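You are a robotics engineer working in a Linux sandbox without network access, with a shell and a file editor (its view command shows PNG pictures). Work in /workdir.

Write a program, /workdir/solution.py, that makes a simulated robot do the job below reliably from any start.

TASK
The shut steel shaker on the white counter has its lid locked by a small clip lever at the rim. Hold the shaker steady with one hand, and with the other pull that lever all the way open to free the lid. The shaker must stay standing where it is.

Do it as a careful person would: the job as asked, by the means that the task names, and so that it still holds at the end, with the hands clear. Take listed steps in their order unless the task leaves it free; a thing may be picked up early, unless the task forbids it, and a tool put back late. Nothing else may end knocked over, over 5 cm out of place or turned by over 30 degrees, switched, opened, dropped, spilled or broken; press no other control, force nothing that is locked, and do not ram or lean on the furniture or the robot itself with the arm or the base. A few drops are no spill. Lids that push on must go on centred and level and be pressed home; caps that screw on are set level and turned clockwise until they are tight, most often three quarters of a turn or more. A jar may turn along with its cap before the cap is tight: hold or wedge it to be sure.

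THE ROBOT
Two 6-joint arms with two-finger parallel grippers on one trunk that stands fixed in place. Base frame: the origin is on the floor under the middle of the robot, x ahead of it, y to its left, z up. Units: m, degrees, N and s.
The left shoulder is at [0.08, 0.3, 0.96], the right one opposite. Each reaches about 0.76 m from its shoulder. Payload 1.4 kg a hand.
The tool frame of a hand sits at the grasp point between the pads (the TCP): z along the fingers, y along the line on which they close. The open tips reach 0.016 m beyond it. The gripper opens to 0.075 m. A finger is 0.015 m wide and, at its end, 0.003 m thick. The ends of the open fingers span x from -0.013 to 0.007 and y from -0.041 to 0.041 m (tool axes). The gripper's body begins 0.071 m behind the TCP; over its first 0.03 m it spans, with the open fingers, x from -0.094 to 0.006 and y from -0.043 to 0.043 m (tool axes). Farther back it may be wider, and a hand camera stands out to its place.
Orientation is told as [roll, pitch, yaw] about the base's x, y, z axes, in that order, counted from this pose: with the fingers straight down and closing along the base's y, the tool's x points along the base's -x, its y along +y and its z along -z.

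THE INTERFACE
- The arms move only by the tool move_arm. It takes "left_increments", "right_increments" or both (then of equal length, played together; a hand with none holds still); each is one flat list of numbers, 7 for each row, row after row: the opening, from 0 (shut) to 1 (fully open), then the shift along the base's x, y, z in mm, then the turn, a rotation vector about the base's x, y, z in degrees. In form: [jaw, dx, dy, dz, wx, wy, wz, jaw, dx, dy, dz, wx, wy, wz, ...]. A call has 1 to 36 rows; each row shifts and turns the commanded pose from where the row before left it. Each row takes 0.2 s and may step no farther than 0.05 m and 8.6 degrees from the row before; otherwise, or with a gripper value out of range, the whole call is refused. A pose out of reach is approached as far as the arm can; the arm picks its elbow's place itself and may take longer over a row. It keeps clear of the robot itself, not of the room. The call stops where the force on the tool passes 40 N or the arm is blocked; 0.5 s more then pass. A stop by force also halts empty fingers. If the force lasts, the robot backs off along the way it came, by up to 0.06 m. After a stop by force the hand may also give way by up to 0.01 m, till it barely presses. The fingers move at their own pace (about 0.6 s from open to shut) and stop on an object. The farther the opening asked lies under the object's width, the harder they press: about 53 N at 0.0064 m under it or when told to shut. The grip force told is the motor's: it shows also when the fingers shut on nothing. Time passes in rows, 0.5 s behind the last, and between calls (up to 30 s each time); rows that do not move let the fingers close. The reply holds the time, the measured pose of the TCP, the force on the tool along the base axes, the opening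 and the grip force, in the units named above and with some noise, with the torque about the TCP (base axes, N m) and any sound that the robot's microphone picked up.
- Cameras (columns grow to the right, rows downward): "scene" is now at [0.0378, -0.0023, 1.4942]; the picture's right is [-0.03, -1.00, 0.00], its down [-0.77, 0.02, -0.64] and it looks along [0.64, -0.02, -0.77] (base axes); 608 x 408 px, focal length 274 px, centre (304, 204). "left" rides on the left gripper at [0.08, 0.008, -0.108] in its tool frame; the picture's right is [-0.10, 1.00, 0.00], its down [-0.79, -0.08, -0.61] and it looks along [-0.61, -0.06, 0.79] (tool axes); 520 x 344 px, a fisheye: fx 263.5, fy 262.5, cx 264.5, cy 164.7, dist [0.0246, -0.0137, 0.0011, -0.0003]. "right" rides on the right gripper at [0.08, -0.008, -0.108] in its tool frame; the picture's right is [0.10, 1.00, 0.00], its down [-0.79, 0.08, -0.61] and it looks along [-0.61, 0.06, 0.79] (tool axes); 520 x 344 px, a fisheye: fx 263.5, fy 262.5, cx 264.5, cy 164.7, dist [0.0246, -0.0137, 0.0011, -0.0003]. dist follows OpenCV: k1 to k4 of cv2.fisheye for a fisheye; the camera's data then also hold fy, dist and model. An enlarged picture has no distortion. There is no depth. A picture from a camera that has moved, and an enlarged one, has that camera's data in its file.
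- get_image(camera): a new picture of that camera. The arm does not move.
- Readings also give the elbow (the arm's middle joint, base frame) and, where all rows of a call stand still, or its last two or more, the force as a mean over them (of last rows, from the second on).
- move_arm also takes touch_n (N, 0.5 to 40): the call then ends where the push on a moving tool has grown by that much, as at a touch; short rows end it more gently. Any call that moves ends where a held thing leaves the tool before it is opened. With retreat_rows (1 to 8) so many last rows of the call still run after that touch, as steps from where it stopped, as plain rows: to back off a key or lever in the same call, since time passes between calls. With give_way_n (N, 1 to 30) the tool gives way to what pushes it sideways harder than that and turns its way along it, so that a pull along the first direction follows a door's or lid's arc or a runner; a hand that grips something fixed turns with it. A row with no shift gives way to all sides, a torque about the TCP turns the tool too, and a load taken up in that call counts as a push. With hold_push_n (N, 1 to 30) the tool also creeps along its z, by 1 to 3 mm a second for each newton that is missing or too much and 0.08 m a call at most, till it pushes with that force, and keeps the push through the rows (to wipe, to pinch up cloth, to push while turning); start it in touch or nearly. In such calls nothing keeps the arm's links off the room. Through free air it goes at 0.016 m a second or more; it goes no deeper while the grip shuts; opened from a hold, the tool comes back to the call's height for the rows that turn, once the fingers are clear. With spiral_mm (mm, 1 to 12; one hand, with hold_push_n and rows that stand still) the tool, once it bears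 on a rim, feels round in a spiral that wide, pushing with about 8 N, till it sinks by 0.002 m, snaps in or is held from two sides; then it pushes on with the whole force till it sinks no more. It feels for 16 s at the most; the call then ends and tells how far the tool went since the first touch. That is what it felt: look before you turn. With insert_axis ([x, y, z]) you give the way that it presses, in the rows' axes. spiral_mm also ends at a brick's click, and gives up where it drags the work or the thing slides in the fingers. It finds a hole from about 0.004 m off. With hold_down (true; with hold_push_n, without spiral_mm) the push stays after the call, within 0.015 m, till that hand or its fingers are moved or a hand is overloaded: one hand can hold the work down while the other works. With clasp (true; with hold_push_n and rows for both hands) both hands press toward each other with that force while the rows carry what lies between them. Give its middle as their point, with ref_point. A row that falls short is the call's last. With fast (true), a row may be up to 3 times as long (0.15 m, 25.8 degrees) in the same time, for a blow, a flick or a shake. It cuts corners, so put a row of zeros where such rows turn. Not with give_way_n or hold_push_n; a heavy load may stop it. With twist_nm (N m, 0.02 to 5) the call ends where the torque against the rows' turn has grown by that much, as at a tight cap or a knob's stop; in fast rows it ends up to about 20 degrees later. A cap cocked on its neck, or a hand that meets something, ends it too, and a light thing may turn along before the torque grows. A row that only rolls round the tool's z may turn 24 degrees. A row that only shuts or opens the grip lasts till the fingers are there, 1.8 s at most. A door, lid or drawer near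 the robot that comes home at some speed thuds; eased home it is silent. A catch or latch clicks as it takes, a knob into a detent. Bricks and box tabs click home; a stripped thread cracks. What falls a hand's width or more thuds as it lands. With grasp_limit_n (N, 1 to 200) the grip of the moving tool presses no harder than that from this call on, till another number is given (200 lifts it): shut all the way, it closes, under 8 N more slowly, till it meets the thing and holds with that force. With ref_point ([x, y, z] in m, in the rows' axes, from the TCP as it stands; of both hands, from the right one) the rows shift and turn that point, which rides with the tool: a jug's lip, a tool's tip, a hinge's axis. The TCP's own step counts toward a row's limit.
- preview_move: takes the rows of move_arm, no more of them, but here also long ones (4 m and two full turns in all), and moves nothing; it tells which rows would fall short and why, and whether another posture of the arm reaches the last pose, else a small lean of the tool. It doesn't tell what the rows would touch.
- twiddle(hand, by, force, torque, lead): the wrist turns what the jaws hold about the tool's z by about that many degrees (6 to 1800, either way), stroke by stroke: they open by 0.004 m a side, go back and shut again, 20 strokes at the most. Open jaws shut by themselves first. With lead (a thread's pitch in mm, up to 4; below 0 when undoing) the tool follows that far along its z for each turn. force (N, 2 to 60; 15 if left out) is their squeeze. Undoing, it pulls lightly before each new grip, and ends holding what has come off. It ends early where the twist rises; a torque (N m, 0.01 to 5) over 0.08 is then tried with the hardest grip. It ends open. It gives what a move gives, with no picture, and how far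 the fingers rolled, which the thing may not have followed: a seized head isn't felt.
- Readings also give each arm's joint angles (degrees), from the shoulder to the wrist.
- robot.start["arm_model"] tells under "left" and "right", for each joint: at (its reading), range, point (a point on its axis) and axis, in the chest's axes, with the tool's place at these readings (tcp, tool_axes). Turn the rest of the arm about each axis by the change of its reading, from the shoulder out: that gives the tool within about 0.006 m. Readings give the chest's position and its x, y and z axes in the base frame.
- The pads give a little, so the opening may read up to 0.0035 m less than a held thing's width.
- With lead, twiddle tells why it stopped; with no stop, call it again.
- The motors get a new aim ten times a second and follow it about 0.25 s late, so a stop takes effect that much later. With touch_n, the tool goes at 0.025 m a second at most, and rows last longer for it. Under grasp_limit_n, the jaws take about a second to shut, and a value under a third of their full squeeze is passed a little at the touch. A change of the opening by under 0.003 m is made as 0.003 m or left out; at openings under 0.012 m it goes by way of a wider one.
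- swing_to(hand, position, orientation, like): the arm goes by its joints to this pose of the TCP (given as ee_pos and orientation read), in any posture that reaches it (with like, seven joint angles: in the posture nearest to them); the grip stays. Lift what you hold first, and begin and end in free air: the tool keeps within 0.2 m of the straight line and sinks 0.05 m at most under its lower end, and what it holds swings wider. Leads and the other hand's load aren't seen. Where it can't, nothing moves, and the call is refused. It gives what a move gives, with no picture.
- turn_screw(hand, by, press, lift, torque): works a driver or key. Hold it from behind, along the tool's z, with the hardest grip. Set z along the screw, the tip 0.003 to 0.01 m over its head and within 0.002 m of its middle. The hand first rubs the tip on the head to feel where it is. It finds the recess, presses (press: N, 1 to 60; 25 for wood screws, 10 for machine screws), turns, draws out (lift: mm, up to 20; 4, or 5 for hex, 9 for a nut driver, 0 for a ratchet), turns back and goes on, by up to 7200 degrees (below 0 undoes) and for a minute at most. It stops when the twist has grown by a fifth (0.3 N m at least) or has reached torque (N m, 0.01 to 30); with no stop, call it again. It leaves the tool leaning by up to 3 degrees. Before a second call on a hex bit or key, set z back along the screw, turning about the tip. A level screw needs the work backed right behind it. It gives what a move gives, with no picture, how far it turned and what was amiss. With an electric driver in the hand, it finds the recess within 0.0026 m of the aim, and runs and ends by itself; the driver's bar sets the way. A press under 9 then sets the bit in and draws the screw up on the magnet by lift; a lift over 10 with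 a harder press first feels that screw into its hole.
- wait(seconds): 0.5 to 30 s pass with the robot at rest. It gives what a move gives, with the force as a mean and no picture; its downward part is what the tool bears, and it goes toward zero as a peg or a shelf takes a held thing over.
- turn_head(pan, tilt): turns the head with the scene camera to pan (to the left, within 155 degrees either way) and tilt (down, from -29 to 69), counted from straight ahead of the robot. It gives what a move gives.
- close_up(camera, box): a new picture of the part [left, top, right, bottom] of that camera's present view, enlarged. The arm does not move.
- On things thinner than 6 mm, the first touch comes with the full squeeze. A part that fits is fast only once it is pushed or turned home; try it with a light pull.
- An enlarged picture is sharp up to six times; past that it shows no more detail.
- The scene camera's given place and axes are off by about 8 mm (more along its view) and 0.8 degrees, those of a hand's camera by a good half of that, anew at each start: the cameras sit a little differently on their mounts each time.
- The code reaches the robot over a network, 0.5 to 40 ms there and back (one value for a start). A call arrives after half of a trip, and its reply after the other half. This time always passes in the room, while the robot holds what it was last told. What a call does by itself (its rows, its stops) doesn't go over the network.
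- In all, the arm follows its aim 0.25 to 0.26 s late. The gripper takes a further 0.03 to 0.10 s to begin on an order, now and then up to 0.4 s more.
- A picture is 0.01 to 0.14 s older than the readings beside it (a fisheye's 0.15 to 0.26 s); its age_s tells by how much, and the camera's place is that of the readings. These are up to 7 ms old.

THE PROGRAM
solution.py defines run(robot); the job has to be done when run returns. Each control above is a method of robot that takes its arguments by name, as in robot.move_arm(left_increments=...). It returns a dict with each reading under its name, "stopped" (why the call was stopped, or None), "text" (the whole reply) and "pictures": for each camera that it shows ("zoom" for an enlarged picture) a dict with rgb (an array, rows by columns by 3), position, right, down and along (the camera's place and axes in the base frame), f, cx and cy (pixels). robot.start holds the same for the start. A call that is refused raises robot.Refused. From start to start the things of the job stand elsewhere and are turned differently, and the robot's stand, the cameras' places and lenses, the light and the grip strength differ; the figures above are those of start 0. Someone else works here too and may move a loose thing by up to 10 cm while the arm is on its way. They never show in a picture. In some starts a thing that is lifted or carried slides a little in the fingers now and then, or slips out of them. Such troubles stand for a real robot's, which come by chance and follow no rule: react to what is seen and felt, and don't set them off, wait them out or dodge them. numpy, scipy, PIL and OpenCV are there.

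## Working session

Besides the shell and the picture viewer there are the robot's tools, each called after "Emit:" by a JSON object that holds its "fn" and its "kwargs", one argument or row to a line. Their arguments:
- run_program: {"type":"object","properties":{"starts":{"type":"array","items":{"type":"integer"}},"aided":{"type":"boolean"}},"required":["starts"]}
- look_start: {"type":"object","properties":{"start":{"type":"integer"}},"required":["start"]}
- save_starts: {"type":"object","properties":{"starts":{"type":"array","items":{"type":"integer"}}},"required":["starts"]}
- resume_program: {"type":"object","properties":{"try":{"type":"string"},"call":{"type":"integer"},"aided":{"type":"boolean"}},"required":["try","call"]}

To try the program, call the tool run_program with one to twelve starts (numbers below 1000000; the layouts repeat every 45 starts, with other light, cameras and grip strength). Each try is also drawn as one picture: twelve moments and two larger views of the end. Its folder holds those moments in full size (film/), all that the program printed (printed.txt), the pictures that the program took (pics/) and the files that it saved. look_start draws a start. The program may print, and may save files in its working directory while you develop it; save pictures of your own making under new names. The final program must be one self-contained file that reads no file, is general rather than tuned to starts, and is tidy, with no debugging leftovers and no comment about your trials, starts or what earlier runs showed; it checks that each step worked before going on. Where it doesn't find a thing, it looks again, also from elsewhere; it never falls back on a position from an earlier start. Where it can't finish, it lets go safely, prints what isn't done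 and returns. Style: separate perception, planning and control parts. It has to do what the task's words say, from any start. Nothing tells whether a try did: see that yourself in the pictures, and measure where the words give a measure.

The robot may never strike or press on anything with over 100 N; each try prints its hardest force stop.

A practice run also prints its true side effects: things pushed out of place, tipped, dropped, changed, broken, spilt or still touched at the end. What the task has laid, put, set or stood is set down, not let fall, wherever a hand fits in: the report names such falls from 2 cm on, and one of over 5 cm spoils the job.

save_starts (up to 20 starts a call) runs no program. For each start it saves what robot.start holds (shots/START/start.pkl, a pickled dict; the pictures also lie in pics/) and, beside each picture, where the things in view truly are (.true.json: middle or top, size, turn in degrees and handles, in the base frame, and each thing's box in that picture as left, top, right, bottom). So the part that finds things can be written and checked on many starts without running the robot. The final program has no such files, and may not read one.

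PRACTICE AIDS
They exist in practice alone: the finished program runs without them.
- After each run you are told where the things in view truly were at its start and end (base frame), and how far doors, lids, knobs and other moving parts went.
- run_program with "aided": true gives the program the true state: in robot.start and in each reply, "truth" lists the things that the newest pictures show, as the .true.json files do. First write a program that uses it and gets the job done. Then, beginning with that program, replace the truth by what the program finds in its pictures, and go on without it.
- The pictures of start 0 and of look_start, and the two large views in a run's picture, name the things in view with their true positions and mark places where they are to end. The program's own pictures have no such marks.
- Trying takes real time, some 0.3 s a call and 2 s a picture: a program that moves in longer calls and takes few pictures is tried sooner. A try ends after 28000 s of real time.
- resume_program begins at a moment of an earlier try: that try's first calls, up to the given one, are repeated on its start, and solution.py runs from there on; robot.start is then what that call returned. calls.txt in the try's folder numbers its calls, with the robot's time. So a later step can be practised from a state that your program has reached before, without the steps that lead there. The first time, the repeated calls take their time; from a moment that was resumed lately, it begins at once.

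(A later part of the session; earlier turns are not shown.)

View /workdir/runs/040_start8/film.png

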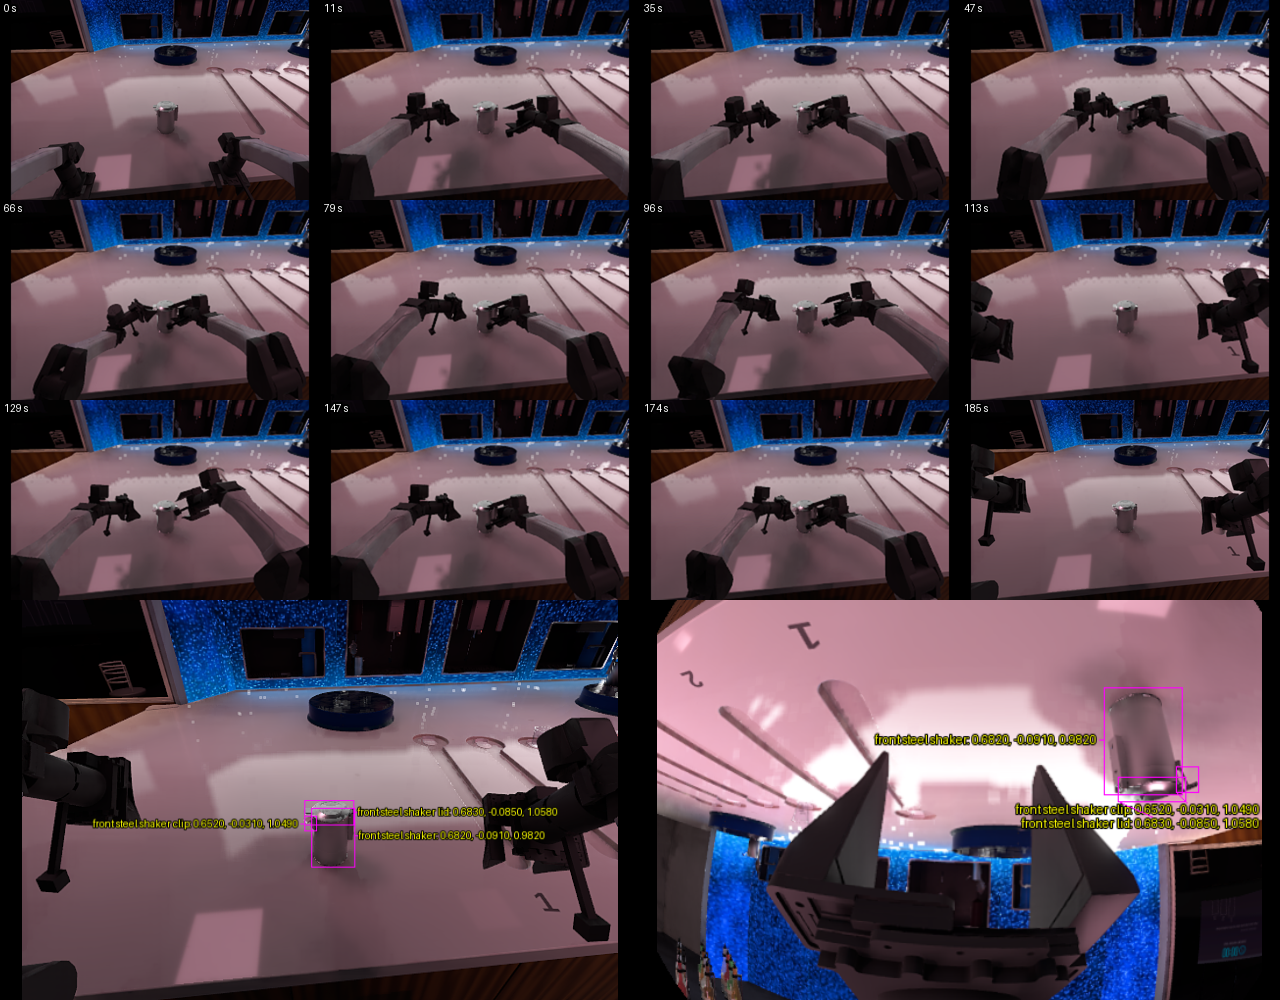

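```bash
cd /workdir/dev; wc -l *.py; cat a_geom.py d_plan.py
```

```text
   144 a_geom.py
   325 b_percept.py
    32 c_percept2.py
    44 ctl.py
   243 d_plan.py
   156 e_control.py
   243 f_job.py
    16 fit0.py
    30 fit_tips.py
    15 fitm.py
    14 fr.py
    87 harness.py
    37 kin.py
    11 kp.py
    13 kp2.py
    12 mont.py
    34 optb.py
    19 optm.py
    20 ov.py
    21 reach.py
    21 reach2.py
  1143 sol.py
    12 t_dbg.py
    11 t_hand.py
    21 t_look.py
    17 t_plan.py
    20 t_reach.py
    15 t_stress.py
    27 t_tips.py
    13 t_wide.py
    24 tips.py
   130 vis.py
     3 x_hold.py
    15 x_hold2.py
     7 x_wide.py
    61 xp.py
  3056 total
"""Open the clip lever of a steel shaker while the other hand holds the shaker steady."""
from dataclasses import dataclass
from functools import cached_property
from itertools import product

import cv2
import numpy as np
from scipy.spatial.transform import Rotation

# ---------------------------------------------------------------------------
# Geometry (metres and degrees)
# ---------------------------------------------------------------------------

EX, EY, EZ = np.eye(3)
FINGERS_DOWN = np.diag([-1.0, 1.0, -1.0])
SIDES = {"left": 1, "right": -1}


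def norm(v):
    return float(np.linalg.norm(v))


def unit(v):
    return v / (np.linalg.norm(v, axis=-1, keepdims=True) + 1e-12)


def rot(vector):
    """Matrix of a rotation vector in degrees."""
    return cv2.Rodrigues(np.radians(vector, dtype=float))[0]


def rot_vector(matrix):
    return Rotation.from_matrix(matrix).as_rotvec(degrees=True)


def orthonormal(columns):
    return Rotation.from_matrix(np.array(columns, float).T).as_matrix()


def bearing(v):
    return float(np.degrees(np.arctan2(v[1], v[0])))


def wrap(angle):
    return (angle + 180.0) % 360.0 - 180.0


@dataclass(frozen=True)
class Pose:
    R: np.ndarray
    p: np.ndarray

    def __matmul__(self, other):
        return Pose(self.R @ other.R, self.apply(other.p))

    def apply(self, points):
        return np.asarray(points) @ self.R.T + self.p

    def inverse(self):
        return Pose(self.R.T, -self.R.T @ self.p)

    def shifted(self, shift):
        return Pose(self.R, self.p + shift)

    def turned(self, vector, about):
        turn = rot(vector)
        return Pose(turn @ self.R, about + turn @ (self.p - about))

    def backed(self, distance):
        """The pose drawn back along its own z."""
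        return self.shifted(-distance * self.R[:, 2])

    def step_to(self, other):
        return other.p - self.p, rot_vector(other.R @ self.R.T)


IDENTITY = Pose(np.eye(3), np.zeros(3))


def straight_line(start, end, pace):
    """Poses from `start` to `end`, no more than `pace` (a shift and a turn) apart."""
    shift, turn = start.step_to(end)
    count = 1 + int(max(norm(shift) / pace[0], norm(turn) / pace[1]))
    return [start.turned(part * turn, start.p).shifted(part * shift)
            for part in np.linspace(0, 1, count + 1)[1:]]


def within(pose, target, tolerance):
    """Whether a pose lies at the target, by a tolerance along each of the target's axes."""
    return bool((np.abs(target.inverse().apply(pose.p)) <= tolerance).all())


def hand_pose(position, heading, dip, roll=0.0):
    """Fingers pointing towards `heading`, `dip` below the horizontal."""
    axes = rot(heading * EZ) @ rot((dip - 90.0) * EY) @ FINGERS_DOWN @ rot(roll * EZ)
    return Pose(axes, np.asarray(position, float))


# ---------------------------------------------------------------------------
# The shaker's shape. Its frame: origin under its middle, z up, x to the lever.
# ---------------------------------------------------------------------------

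COUNTER_HEIGHT = 0.90
WALL_RADIUS = 0.0507
RIM_RADIUS, RIM_BOTTOM, RIM_TOP = 0.0523, 0.1548, 0.1619
FOOT_RADIUS, FOOT_HEIGHT = 0.052, 0.0017
LID_TOP = 0.172
LID_PROFILE = ((0.029, 0.040, RIM_RADIUS), (LID_TOP, 0.166, RIM_TOP))  # radii, heights
OVERALL_RADIUS = 0.073
UPPER_MIDDLE = 0.14 * EZ
LEVER_PIVOT = np.array([0.0548, 0.0, 0.1245])
LEVER_WIDTH = 0.015
LEVER_TRAVEL = 50.0
LID_TAB_BEARING = -38.0
HINGE_BEARING = LID_TAB_BEARING + 180.0

BODY, LEVER, FITTING = range(3)
SOLID_DISCS = (  # radius, bottom, top: what hides edges behind it
    (WALL_RADIUS - 0.0004, 0.0, RIM_BOTTOM),
    (RIM_RADIUS - 0.0004, RIM_BOTTOM + 0.0002, RIM_TOP - 0.0002),
    (0.040, RIM_BOTTOM, 0.165),
    (0.029, RIM_BOTTOM, 0.170),
)
BOXES = (  # part, bearing, lowest corner, highest corner
    (LEVER, 0.0, (0.0544, -0.0074, 0.1262), (0.0572, 0.0074, 0.1641)),
    (LEVER, 0.0, (0.0503, -0.0074, 0.1641), (0.0730, 0.0074, 0.1679)),
    (FITTING, 0.0, (0.0495, 0.0093, 0.1194), (0.0586, 0.0113, 0.1289)),
    (FITTING, 0.0, (0.0495, -0.0113, 0.1194), (0.0586, -0.0093, 0.1289)),
    (FITTING, LID_TAB_BEARING, (0.0505, -0.0115, 0.1573), (0.0705, 0.0115, 0.1608)),
    (FITTING, HINGE_BEARING, (0.0506, -0.0135, 0.0690), (0.0647, 0.0135, 0.1524)),
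    (FITTING, HINGE_BEARING, (0.0547, 0.0110, 0.1524), (0.0647, 0.0135, 0.1636)),
    (FITTING, HINGE_BEARING, (0.0547, -0.0135, 0.1524), (0.0647, -0.0110, 0.1636)),
)


def lever_motion(angle):
    """Carries points of the shut lever to where they lie at this opening."""
    return IDENTITY.turned(angle * EY, LEVER_PIVOT)


def standing(position, heading):
    return Pose(rot(heading * EZ), np.asarray(position, float))


# ---------------------------------------------------------------------------
# Planning
# ---------------------------------------------------------------------------

JOINT_STIFFNESS = np.array([80.0, 80.0, 80.0, 10.0, 10.0, 10.0])  # N m per radian
JOINT_MARGINS = np.array([4.0, 4.0, 12.0, 4.0, 4.0, 4.0])
ELBOW, LEAST_BEND = 2, 22.0  # an elbow that is stretched farther may flip over and lock
JAW_TRAVEL = 0.075
FINGERTIP = 0.015  # beyond the TCP
FINGER_ROUNDING = 0.0015
FINGER_BALLS = (  # x, y beyond the pad, z and radius, in the tool frame
    (0.0, 0.002, 0.008, 0.008), (-0.006, 0.005, -0.02, 0.017), (-0.008, 0.010, -0.05, 0.021),
    (-0.045, 0.005, -0.055, 0.02), (-0.08, 0.002, -0.062, 0.016))
HAND_BALLS = (  # rail, motor, wrist, camera
    *((x, y, -0.08, 0.027) for x in (-0.018, -0.07) for y in (-0.024, 0.024)),
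    (-0.044, 0.0, -0.12, 0.035), (-0.044, 0.0, -0.17, 0.05), (-0.044, 0.0, -0.24, 0.055),
    (0.035, 0.0, -0.115, 0.012), (0.08, 0.0, -0.115, 0.018))
HAND_CLEARANCE = 0.008
COUNTER_CLEARANCE = 0.02
ROUTE_CLEARANCE = 0.07
ROUTE_HEIGHTS = (0.0, 1.13, 1.18, 1.23)  # least heights of a travelling hand, in order of choice
SAFE_HEIGHTS = ROUTE_HEIGHTS[2:]  # these clear the shaker wherever it stands

LOOKOUT_DISTANCES = (0.11, 0.09, 0.07, 0.05)
LOOKOUT_RISES = (0, 10, 20)
NEAR, CLEAR = 0.018, 0.035  # distances from which a hand closes in, and may turn

HOLD_PLACES = (48, 55, 62, 70, 78, 85, 92, 100)
HOLD_SLANTS = (0, -10, -20, 10, 20)
HOLD_DIPS = (4, 8, 12, 16, 20, 25)
HOLD_ROLL = 90.0

PINCH_OPENING = 0.035
PINCH_POINT = np.array([0.066, 0.0, 0.162])
PINCH_DEPTH = 0.016
CATCH_RADIUS = 0.0595  # fingertips farther in would close on the lid's catch
FIRST_DIPS = (10, 14, 6, 18, 2, 22, 26)
LATER_DIPS = (20, 25, 30, 35, 15, 10, 5)
DETENT_PASSED = 7.0
FIRST_SWING = 20.0
OVERSWING = 6.0


class Kinematics:
    """One arm's joints, from the model that the robot gives. Angles in degrees."""

    def __init__(self, start, side):
        model = start["arm_model"][side]
        chest = Pose(orthonormal(start["chest axes"]), np.array(start["chest position"]))
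        self.driven = np.linalg.norm(model["axis"], axis=1) > 0.5
        self.rest = np.array(model["at"])[self.driven]
        self.low, self.high = np.array(model["range"], float)[self.driven].T
        self.low[ELBOW] = max(self.low[ELBOW], LEAST_BEND)
        self.points = chest.apply(model["point"])[self.driven]
        self.axes = unit(np.array(model["axis"])[self.driven]) @ chest.R.T
        self.tool = chest @ Pose(orthonormal(model["tool_axes"]), np.array(model["tcp"]))

    def forward(self, angles):
        """The tool's pose and its Jacobian (per radian)."""
        motion, points, axes = IDENTITY, [], []
        for point, axis, change in zip(self.points, self.axes, angles - self.rest):
            points.append(motion.apply(point))
            axes.append(motion.R @ axis)
            motion = motion @ IDENTITY.turned(change * axis, point)
        tool = motion @ self.tool
        return tool, np.c_[np.cross(axes, tool.p - points), axes].T

    def nearest(self, target, angles, margin=0.0):
        """The joint angles, `margin` inside their ranges, that come nearest to a pose."""
        low, high = self.low + margin, self.high - margin
        weights = np.repeat([1.0, 0.1], 3)
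        angles = np.clip(angles, low, high)
        for _ in range(40):
            tool, jacobian = self.forward(angles)
            shift, turn = tool.step_to(target)
            error, jacobian = weights * np.r_[shift, np.radians(turn)], weights[:, None] * jacobian
            jacobian *= np.where(error @ jacobian > 0, angles < high, angles > low)
            damping = (1e-6 + 0.5 * error @ error) * np.eye(6)
            step = np.degrees(np.linalg.solve(jacobian.T @ jacobian + damping, error @ jacobian))
            angles = np.clip(angles + step, low, high)
            if np.abs(step).max() < 0.005:
                break
        return angles

    def reaches(self, target):
        """Whether a pose can be taken with every joint well inside its range."""
        angles = self.nearest(target, self.rest, JOINT_MARGINS)
        shift, turn = self.forward(angles)[0].step_to(target)
        return norm(shift) < 0.0005 and norm(turn) < 0.2

    def loaded(self, angles, force):
        """What the soft joints must be told so that, at `angles`, the tool exerts this force."""
        return angles + np.degrees(self.forward(angles)[1][:3].T @ force / JOINT_STIFFNESS)


def hand_spheres(hands, opening):
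    """Centres and radii of balls that cover a hand in each of these poses."""
    balls = np.array([(x, side * (opening / 2 + y), z, radius) for side in (-1, 1)
                      for x, y, z, radius in FINGER_BALLS] + list(HAND_BALLS))
    return np.vstack([np.c_[hand.apply(balls[:, :3]), balls[:, 3]] for hand in hands])


def gap_between(one, other):
    distances = np.linalg.norm(one[:, None, :3] - other[None, :, :3], axis=-1)
    return float((distances - one[:, None, 3] - other[None, :, 3]).min())


def gap_to_shaker(balls):
    """The least distance from balls, given in the shaker's frame, to it and its fittings."""
    outside = np.c_[np.hypot(balls[:, 0], balls[:, 1]) - OVERALL_RADIUS, balls[:, 2] - LID_TOP]
    return float((np.linalg.norm(np.maximum(outside, 0), axis=1) - balls[:, 3]).min())


def pinch_pose(lever, dip):
    """A hand whose fingertips cover the sides of the lever's tab and plate, but not the lid."""
    hand = hand_pose(lever_motion(lever).apply(PINCH_POINT), 180.0, dip)
    depth = min(PINCH_DEPTH, (hand.p[0] - CATCH_RADIUS) / np.cos(np.radians(dip)))
    return hand.backed(FINGERTIP - depth)


def hold_pose(place, slant, dip, roll):
    """An open hand with one fingertip on the wall at bearing `place`, the other on the lid."""
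    lower = rot(place * EZ) @ (WALL_RADIUS * EX)
    hand = hand_pose(lower, place + 180.0 + slant, dip, roll)
    span = JAW_TRAVEL * hand.R[:, 1] * np.sign(hand.R[2, 1])
    upper = lower + span
    lift = np.interp(norm(upper[:2]), *LID_PROFILE) - upper[2]
    return hand.shifted(span / 2 + lift * EZ).backed(FINGERTIP + FINGER_ROUNDING)


def lifted_pose(side):
    """A hand higher than the counter, but still short of it."""
    return hand_pose((0.28, 0.34 * SIDES[side], 1.04), 0.0, 82.0)


def ready_pose(side, swing=0.0):
    """A hand high over the counter's edge, out of the head's line of sight."""
    return hand_pose((0.36, 0.34 * SIDES[side], 1.14), (10 + swing) * SIDES[side], 60.0)


@dataclass(frozen=True)
class Stroke:
    """One grip on the lever, in the shaker's frame, and how far the wrist can swing it."""
    pinch: Pose
    swing: float


@dataclass(frozen=True)
class Plan:
    """Which hand does what. Poses are in the shaker's frame."""
    holder: str
    puller: str
    hold: Pose
    lookouts: dict


class Planner:
    """Chooses hand poses. `frames` tells for each arm where it finds the shaker."""

    def __init__(self, kinematics, frames):
        self.kinematics, self.frames = kinematics, frames
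        self.rises = LOOKOUT_RISES

    def vary_lookouts(self):
        """Makes the hands look from another height next time."""
        self.rises = np.roll(self.rises, -1)

    def reaches(self, side, hand):
        return self.kinematics[side].reaches(self.frames[side] @ hand)

    def feasible(self, side, hand):
        balls = hand_spheres([hand], PINCH_OPENING)
        return (balls[:, 2] - balls[:, 3]).min() > COUNTER_CLEARANCE and self.reaches(side, hand)

    def stroke(self, side, lever):
        """The best grip on the lever at this opening, or None."""
        wanted = FIRST_SWING if lever < DETENT_PASSED else LEVER_TRAVEL + OVERSWING - lever
        strokes = []
        for dip in FIRST_DIPS if lever < DETENT_PASSED else LATER_DIPS:
            pinch, swing = pinch_pose(lever, dip), 0.0
            if not (self.feasible(side, pinch) and self.feasible(side, pinch.backed(CLEAR))):
                continue
            while swing < wanted and self.feasible(side, lever_motion(swing + 4) @ pinch):
                swing += 4
            strokes.append(Stroke(pinch, min(swing, wanted)))
            if swing >= wanted:
                break
        best = max(strokes, key=lambda stroke: stroke.swing, default=None)
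        return best if best and best.swing >= min(wanted, 8) else None

    def lookout(self, side, hand):
        """A pose well back from `hand`, from which its camera sees the shaker, or None."""
        for distance, rise in product(LOOKOUT_DISTANCES, self.rises):
            pose = hand.turned(rise * unit(np.cross(EZ, hand.R[:, 2])), hand.p).backed(distance)
            if self.feasible(side, pose):
                return pose
        return None

    def route(self, side, start, goal, heights):
        """Joint angles that lead from `start` to `goal`, round or over the shaker if need be."""
        kinematics, to_shaker = self.kinematics[side], self.frames[side].inverse()

        def gap(stations):
            hands = [to_shaker @ kinematics.forward(angles)[0]
                     for a, b in zip(stations, stations[1:]) for angles in np.linspace(a, b, 12)]
            return gap_to_shaker(hand_spheres(hands, JAW_TRAVEL))

        def raised(angles, height):
            hand = kinematics.forward(angles)[0]
            return kinematics.nearest(hand.shifted(max(0, height - hand.p[2]) * EZ), angles)

        routes = [[start, raised(start, height), raised(goal, height), goal] for height in heights]
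        enough = min(ROUTE_CLEARANCE, gap([start, start]), gap([goal, goal])) - 0.01
        return max(routes, key=lambda route: min(gap(route), enough))[1:]

    def holds(self, side):
        """Holds that this arm reaches and that leave room for the other hand, with their costs."""
        turn = -SIDES[side]
        other_hand = hand_spheres([pinch_pose(lever, dip).backed(distance) for lever, dip, distance
                                   in product((0, 25, 50), (-10, 10, 30), (0, 0.04, 0.08, 0.12))],
                                  PINCH_OPENING)
        choices = sorted((abs(dip - 25) + abs(slant) + 0.3 * abs(place - 85), place, slant, dip)
                         for place, slant, dip in product(HOLD_PLACES, HOLD_SLANTS, HOLD_DIPS))
        for cost, place, slant, dip in choices:
            hold = hold_pose(turn * place, turn * slant, dip, turn * HOLD_ROLL)
            balls = hand_spheres([hold.backed(d) for d in (0, 0.04, 0.08)], JAW_TRAVEL)
            if gap_between(balls, other_hand) > HAND_CLEARANCE and self.reaches(side, hold):
                yield cost, hold

    def plan(self, lever, pullers):
        """The best way to share the work, or None if the shaker is out of reach."""
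        plans = []
        for puller in pullers:
            holder = next(side for side in SIDES if side != puller)
            stroke = self.stroke(puller, lever)
            front = stroke and self.lookout(puller, stroke.pinch)
            for cost, hold in self.holds(holder) if front else ():
                if flank := self.lookout(holder, hold):
                    plans.append((cost, Plan(holder, puller, hold, {holder: flank, puller: front})))
                    break
        return min(plans, key=lambda item: item[0])[1] if plans else None
```

```bash
cd /workdir/dev; cat e_control.py f_job.py
```

```text
# ---------------------------------------------------------------------------
# Control
# ---------------------------------------------------------------------------

MAX_ROWS = 36
TRAVEL, STEADY, CREEP = (0.03, 6.0), (0.01, 3.0), (0.005, 2.0)  # greatest shift and turn of a row
STATION_SPACING = (0.04, 8.0)
PRESS = 7.0  # N
GREATEST_LAG = (0.075, 12.0)  # shift and turn by which a hand may trail its command
FINGERTIP_BOX = [140, 80, 390, 220]


class Setback(Exception):
    """A step did not work: the hands have to let go and begin again."""


class Arm:
    """One arm's readings, what it was last told, and how it and its camera err."""

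    def __init__(self, start, side):
        self.side, self.kinematics = side, Kinematics(start, side)
        self.read(start)
        self.command, self.jaw = self.pose, 1.0
        self.first_pose, self.first_view = self.pose, View(start["pictures"][side])
        self.camera_error = np.zeros(3)
        self.lags = np.zeros((2, 6))  # by how much each joint trails when it falls, and rises

    def read(self, reply):
        turn = Rotation.from_euler("xyz", reply[f"{self.side}_orientation"], degrees=True)
        self.pose = Pose(turn.as_matrix() @ FINGERS_DOWN, np.array(reply[f"{self.side}_ee_pos"]))
        self.force = np.array(reply[f"{self.side}_contact_force"])
        self.opening = reply[f"{self.side}_opening"]
        self.angles = np.array(reply[f"{self.side}_joint angles"])[self.kinematics.driven]
        self.angles = self.angles_for(self.pose)

    def angles_for(self, pose):
        return self.kinematics.nearest(pose, self.angles)

    @property
    def told(self):
        return self.angles_for(self.command)

    def learn_lags(self, before):
        lag, change = self.told - self.angles, self.angles - before
        self.lags = np.where([change < -0.15, change > 0.15], lag, self.lags)

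    def aim(self, goal):
        """What to tell the joints so that they come to rest at `goal` in spite of friction."""
        error, told = goal - self.angles, self.told
        way = np.sign(error) * (np.abs(error) > 0.04)
        play = way * (np.where(way > 0, self.lags[1], self.lags[0]) - (told - self.angles))
        return told + np.abs(way) * error + way * np.clip(play, 0.0, 1.5)

    def poses_along(self, stations, pace):
        """Tool poses, one a row, that lead evenly through these joint angles."""
        fine, last = [], self.told
        for station in np.clip(stations, self.kinematics.low + 0.3, self.kinematics.high - 0.3):
            count = max(1, int(np.abs(station - last).max() / (pace[1] / 16)))
            fine += [self.kinematics.forward(angles)[0]
                     for angles in np.linspace(last, station, count + 1)[1:]]
            last = station
        poses = [self.command]
        for pose, following in zip(fine, fine[1:]):
            shift, turn = poses[-1].step_to(following)
            if norm(shift) > pace[0] or norm(turn) > pace[1]:
                poses.append(pose)
        return poses[1:] + fine[-1:]

    def rows(self, poses):
        """The increments that lead the command through these poses."""
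        steps = (last.step_to(pose) for last, pose in zip([self.command, *poses], poses))
        return [float(v) for shift, turn in steps for v in (self.jaw, *(1000 * shift), *turn)]


class Body:
    """The robot's motions and cameras."""

    def __init__(self, robot):
        self.robot = robot
        self.arms = {side: Arm(robot.start, side) for side in SIDES}

    def play(self, paths, rest=0, **options):
        """Leads arms along lists of poses, then lets them rest for some rows."""
        count = max(map(len, paths.values())) + rest
        for first in range(0, count, MAX_ROWS):
            rows = range(first, min(count, first + MAX_ROWS))
            parts = {arm: [path[min(k, len(path) - 1)] for k in rows] for arm, path in paths.items()}
            increments = {f"{arm.side}_increments": arm.rows(part) for arm, part in parts.items()}
            reply = self.robot.move_arm(**increments, **options)
            for arm in self.arms.values():
                arm.read(reply)
                arm.command = arm.pose if reply["stopped"] else parts.get(arm, [arm.command])[-1]
            if reply["stopped"]:
                raise Setback(reply["stopped"])

    def drive(self, routes, pace, rest=0):
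        """Leads arms through lists of joint angles."""
        self.play({arm: arm.poses_along(route, pace) for arm, route in routes.items()}, rest)

    def glide(self, targets, pace):
        """Leads free hands in straight lines, with no regard to their lag."""
        self.play({arm: straight_line(arm.command, target, pace) for arm, target in targets.items()})

    def settle(self, arm, target, tolerance, pace=CREEP):
        """Brings a free hand straight to within `tolerance` of a pose, along each of its axes."""
        for _ in range(10):
            if within(arm.pose, target, tolerance):
                break
            before, line = arm.angles, straight_line(arm.pose, target, STATION_SPACING)
            self.drive({arm: [arm.aim(arm.angles_for(pose)) for pose in line]}, pace, rest=1)
            arm.learn_lags(before)

    def press_down(self, arm, target):
        """Has the soft arm bear down at a pose, as hard as it can without counting as blocked."""
        goal = arm.aim(arm.angles_for(target))
        for force in np.arange(PRESS, 0, -0.25):
            told = arm.kinematics.loaded(goal, -force * EZ)
            shift, turn = target.step_to(arm.kinematics.forward(told)[0])
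            if norm(shift) < GREATEST_LAG[0] and norm(turn) < GREATEST_LAG[1]:
                break
        self.drive({arm: [told]}, STEADY, rest=2)

    def narrow(self, arm, by):
        """Closes the jaws a little, while the upper fingertip keeps its place and its load."""
        arm.jaw -= by / JAW_TRAVEL
        self.play({arm: [arm.command.shifted(by / 2 * EZ)]})

    def set_jaws(self, arm, opening, squeeze=200):
        arm.jaw = opening / JAW_TRAVEL
        self.play({arm: [arm.command]}, rest=3, grasp_limit_n=squeeze)

    def calibrate(self, arm):
        """Finds where the hand's camera truly sits; False if its fingertips do not show."""
        picture = self.robot.close_up(camera=arm.side, box=FINGERTIP_BOX)["pictures"]["zoom"]
        error = camera_error(View(picture), arm.pose)
        if error is not None:
            arm.camera_error = error
        return error is not None

    def turn_head(self, pan, tilt):
        self.robot.turn_head(pan=pan, tilt=tilt)

    def scene_view(self):
        return View(self.robot.get_image(camera="scene")["pictures"]["scene"])

    def close_up(self, camera, box, eye_shift=0.0):
        if box is None:
            raise Setback(f"the shaker is outside the view of the {camera} camera")
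        return View(self.robot.close_up(camera=camera, box=box)["pictures"]["zoom"], eye_shift)

    def hand_view(self, arm, centre, radius):
        centre = (arm.first_pose @ arm.pose.inverse()).apply(centre)
        return self.close_up(arm.side, arm.first_view.box_round(centre, radius),
                             arm.pose.R @ arm.camera_error)


# ---------------------------------------------------------------------------
# The job
# ---------------------------------------------------------------------------

ATTEMPTS = 5
GRIPS = 8
HEAD_TURNS = ((0, 45), (20, 48), (-20, 48), (0, 60))
LEAST_SCORE, SURE_SCORE = 0.16, 0.19  # of a fit that is to be believed, and beyond doubt
ARRIVED = (0.05, 0.05, 0.05)  # tolerances along the tool's axes
ROUGH = (0.01, 0.01, 0.01)
COARSE = (0.004, 0.003, 0.003)
FINE = (0.0025, 0.0015, 0.0008)
HOLD_TOLERANCE = (0.02, 0.02, 0.012)
PINCH_TOLERANCE = (0.006, 0.004, 0.003)
SEATING = 0.0013  # how far the lower fingertip is moved towards the wall at a time
LEAST_JAW_STEP, NARROWEST_HOLD = 0.0032, 0.048
FULL_SQUEEZE, SOFT_SQUEEZE = 200, 35  # N; the soft grip slips at the lever's stop
SWING_STEP = 14.0
WIDTH_TOLERANCE = 0.0025
GREATEST_TILT = 3.5
LEVER_OPEN, LEVER_NEARLY_OPEN = LEVER_TRAVEL - 1, LEVER_TRAVEL - 4


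class Job:
    def __init__(self, robot):
        self.body = Body(robot)
        self.arms = self.body.arms
        self.frames = {}  # the shaker's pose in the terms of each arm's own readings
        self.planner = Planner({side: self.arms[side].kinematics for side in SIDES}, self.frames)
        self.holder = self.puller = None  # arms that are close to the shaker
        self.lever, self.lever_touched = 0.0, False

    def get_ready(self):
        """Lifts the hands over the counter and calibrates their cameras."""
        self.body.glide({arm: lifted_pose(side) for side, arm in self.arms.items()}, TRAVEL)
        pending = list(self.arms.values())
        for swing in (0, 20, -20):
            if pending:
                self.body.drive({arm: [arm.angles_for(ready_pose(arm.side, swing))]
                                 for arm in pending}, TRAVEL, rest=1)
                pending = [arm for arm in pending if not self.body.calibrate(arm)]

    def survey(self):
        """The standing shaker's pose and its lever's angle, as the head sees them."""
        for turn in (None, *HEAD_TURNS):
            if turn:
                self.body.turn_head(*turn)
            wide = self.body.scene_view()
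            for place in likely_places(wide):
                view = self.body.close_up("scene", wide.box_round(place + 0.09 * EZ, 0.13))
                pose, score = fit_anew(view, place)
                if score > LEAST_SCORE:
                    return on_counter(pose, view.eye), lever_angle(view, pose)
        raise Setback("the shaker was not found")

    def look(self, arm, wide=False, lever_known=True):
        """Finds the shaker anew with a hand's camera, near where that arm expects it."""
        guess, lever = self.frames[arm.side], self.lever if lever_known else None
        view = self.body.hand_view(arm, guess.apply(0.125 * EZ), 0.14 if wide else 0.095)
        pose, score = track(view, guess, lever, wide)
        if score < SURE_SCORE and not wide:
            pose, score = max((pose, score), track(view, guess, lever, True), key=lambda f: f[1])
        shift = norm(pose.apply(UPPER_MIDDLE) - guess.apply(UPPER_MIDDLE))
        if score < LEAST_SCORE or shift > (0.1 if wide else 0.025):
            raise Setback(f"the {arm.side} hand does not see the shaker where it was")
        self.frames[arm.side] = pose
        return view

    def read_lever(self):
        """Measures the lever's angle from the side, with the holding hand's camera."""
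        view = self.look(self.holder, lever_known=False)
        self.lever = lever_angle(view, self.frames[self.holder.side])

    def place(self, arm, hand, tolerance, pace=CREEP):
        """Brings a hand to a pose in the shaker's frame, and looks from there."""
        self.body.settle(arm, self.frames[arm.side] @ hand, tolerance, pace)
        self.look(arm)

    def is_at(self, arm, hand, tolerance):
        return within(arm.pose, self.frames[arm.side] @ hand, tolerance)

    def travel(self, goals, heights):
        """Takes both hands to poses in the base frame, clear of the shaker."""
        routes = {arm: self.planner.route(side, arm.angles, arm.angles_for(goals[side]), heights)
                  for side, arm in self.arms.items()}
        self.body.drive(routes, TRAVEL, rest=1)
        for side, arm in self.arms.items():
            if not within(arm.pose, goals[side], ARRIVED):
                raise Setback(f"the {side} hand did not arrive")

    def make_plan(self, pullers):
        plan = self.planner.plan(self.lever, pullers)
        if plan is None:
            raise Setback("the shaker is out of reach")
        return plan

    def approach(self, shaker):
        """Brings both hands to where they see the shaker, and plans by what they see."""
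        self.frames.update(dict.fromkeys(SIDES, shaker))
        plan = self.make_plan(SIDES)
        self.arms[plan.holder].jaw = 1.0
        self.arms[plan.puller].jaw = PINCH_OPENING / JAW_TRAVEL
        for wide in (True, False):
            self.travel({side: self.frames[side] @ lookout
                         for side, lookout in plan.lookouts.items()}, ROUTE_HEIGHTS)
            for arm in self.arms.values():
                self.look(arm, wide)
            plan = self.make_plan([plan.puller])
        return plan

    def hold(self, plan):
        """Presses one fingertip on the lid and seats the other against the wall."""
        arm = self.holder = self.arms[plan.holder]
        hover = plan.hold.shifted(0.005 * EZ)
        self.place(arm, hover.backed(0.05), COARSE, TRAVEL)
        self.place(arm, hover.backed(NEAR), COARSE)
        self.place(arm, hover.backed(0.002), (0.002, 0.002, 0.001))
        self.body.press_down(arm, self.frames[arm.side] @ plan.hold)
        self.look(arm)
        self.secure_hold(plan)

    def secure_hold(self, plan):
        """Checks that the lid bears the hand, and snugs its lower fingertip up to the wall."""
        arm = self.holder
        if not self.is_at(arm, plan.hold, HOLD_TOLERANCE):
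            raise Setback("the holding hand does not rest on the shaker")
        room = arm.opening - NARROWEST_HOLD
        if room > LEAST_JAW_STEP:
            self.body.narrow(arm, max(LEAST_JAW_STEP, min(SEATING / -plan.hold.R[2, 2], room / 3)))

    def next_stroke(self):
        stroke = self.planner.stroke(self.puller.side, self.lever)
        if stroke is None:
            raise Setback("the lever is out of reach")
        return stroke

    def pinch(self, depth):
        """Closes the jaws on the lever's sides; returns the stroke that is possible from there."""
        arm = self.puller
        self.place(arm, self.next_stroke().pinch.backed(CLEAR), COARSE, (0.015, 5.0))
        stroke = self.next_stroke()
        self.place(arm, stroke.pinch.backed(NEAR), COARSE)
        hand = stroke.pinch.backed(-depth)
        for _ in range(3):
            self.place(arm, hand, FINE)
            if self.is_at(arm, hand, 1.5 * np.array(FINE)):
                break
        if not self.is_at(arm, hand, PINCH_TOLERANCE):
            raise Setback("the fingers do not get round the lever")
        self.lever_touched = True
        self.body.set_jaws(arm, 0.0, FULL_SQUEEZE if self.lever < DETENT_PASSED else SOFT_SQUEEZE)
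        return stroke

    def swing(self, angle):
        """Turns the hand, and the lever with it, about the lever's pivot."""
        arm, frame = self.puller, self.frames[self.puller.side]
        hand = frame.inverse() @ arm.pose
        route = [arm.aim(arm.angles_for(frame @ lever_motion(part) @ hand))
                 for part in np.linspace(0, angle, 2 + int(abs(angle) / 3))[1:]]
        self.body.drive({arm: route}, CREEP, rest=2)

    def pull(self, plan, stroke):
        """Swings the pinched lever step by step, and sets the shaker down if it tips along."""
        arm, steps = self.puller, int(np.ceil(stroke.swing / SWING_STEP))
        upright = self.frames[arm.side]
        for _ in range(steps):
            self.secure_hold(plan)
            self.swing(stroke.swing / steps)
            self.look(arm, lever_known=False)
            tilt = upright.step_to(self.frames[arm.side])[1] @ upright.R[:, 1]
            if tilt > GREATEST_TILT:
                self.swing(-tilt)
                break

    def back_off(self, arm, distance, pace=CREEP):
        self.body.settle(arm, arm.pose.backed(distance), ROUGH, pace)

    def open_lever(self, plan):
        """Grips and swings, again and again, till the lever stands at its stop."""
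        if self.lever_touched:
            self.read_lever()
        arm = self.puller = self.arms[plan.puller]
        self.place(arm, self.next_stroke().pinch.backed(0.06), COARSE, TRAVEL)
        depth = 0.0
        for _ in range(GRIPS):
            stroke, before = self.pinch(depth), self.lever
            misfit = arm.opening - LEVER_WIDTH
            if gripped := abs(misfit) < WIDTH_TOLERANCE:
                self.pull(plan, stroke)
            self.body.set_jaws(arm, PINCH_OPENING)
            self.back_off(arm, CLEAR)
            self.read_lever()
            goes_no_farther = min(before, self.lever) >= LEVER_NEARLY_OPEN
            if gripped and (self.lever >= LEVER_OPEN or goes_no_farther):
                return
            self.look(arm)
            if misfit > WIDTH_TOLERANCE:
                depth -= 0.0015
            else:
                depth = depth + 0.001 if self.lever < DETENT_PASSED else 0.0
        raise Setback("the lever does not open")

    def withdraw(self):
        """Lets go, the lever first, and takes both hands well away."""
        if arm := self.puller:
            self.body.set_jaws(arm, PINCH_OPENING)
            self.back_off(arm, CLEAR, STEADY)
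            self.puller = None
        if arm := self.holder:
            self.body.set_jaws(arm, JAW_TRAVEL)
            lifted = arm.angles_for(arm.pose.shifted(0.008 * EZ).backed(0.003))
            self.body.drive({arm: [lifted + arm.lags.mean(0)]}, STEADY, rest=1)
            self.back_off(arm, 2 * CLEAR, STEADY)
            self.holder = None
        self.travel({side: ready_pose(side) for side in SIDES}, SAFE_HEIGHTS)

    def run(self):
        """Works till the head sees the lever open, or the hands have twice found it so."""
        openings = 0
        for attempts_left in range(ATTEMPTS, -1, -1):
            try:
                if self.frames:
                    self.withdraw()
                else:
                    self.get_ready()
                shaker, lever = self.survey()
                if openings > 1 or (openings and lever >= LEVER_NEARLY_OPEN):
                    print("Done: the lever is open, the shaker stands and the hands are clear.")
                    return
                if attempts_left:
                    self.lever = lever if self.lever_touched else 0.0
                    plan = self.approach(shaker)
                    self.hold(plan)
                    self.open_lever(plan)
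                    openings += 1
            except (Setback, self.body.robot.Refused) as trouble:
                print(f"Setback: {trouble}")
                self.planner.vary_lookouts()
        print("Not done: the lever was not seen fully open with the hands clear.")


def run(robot):
    Job(robot).run()
```

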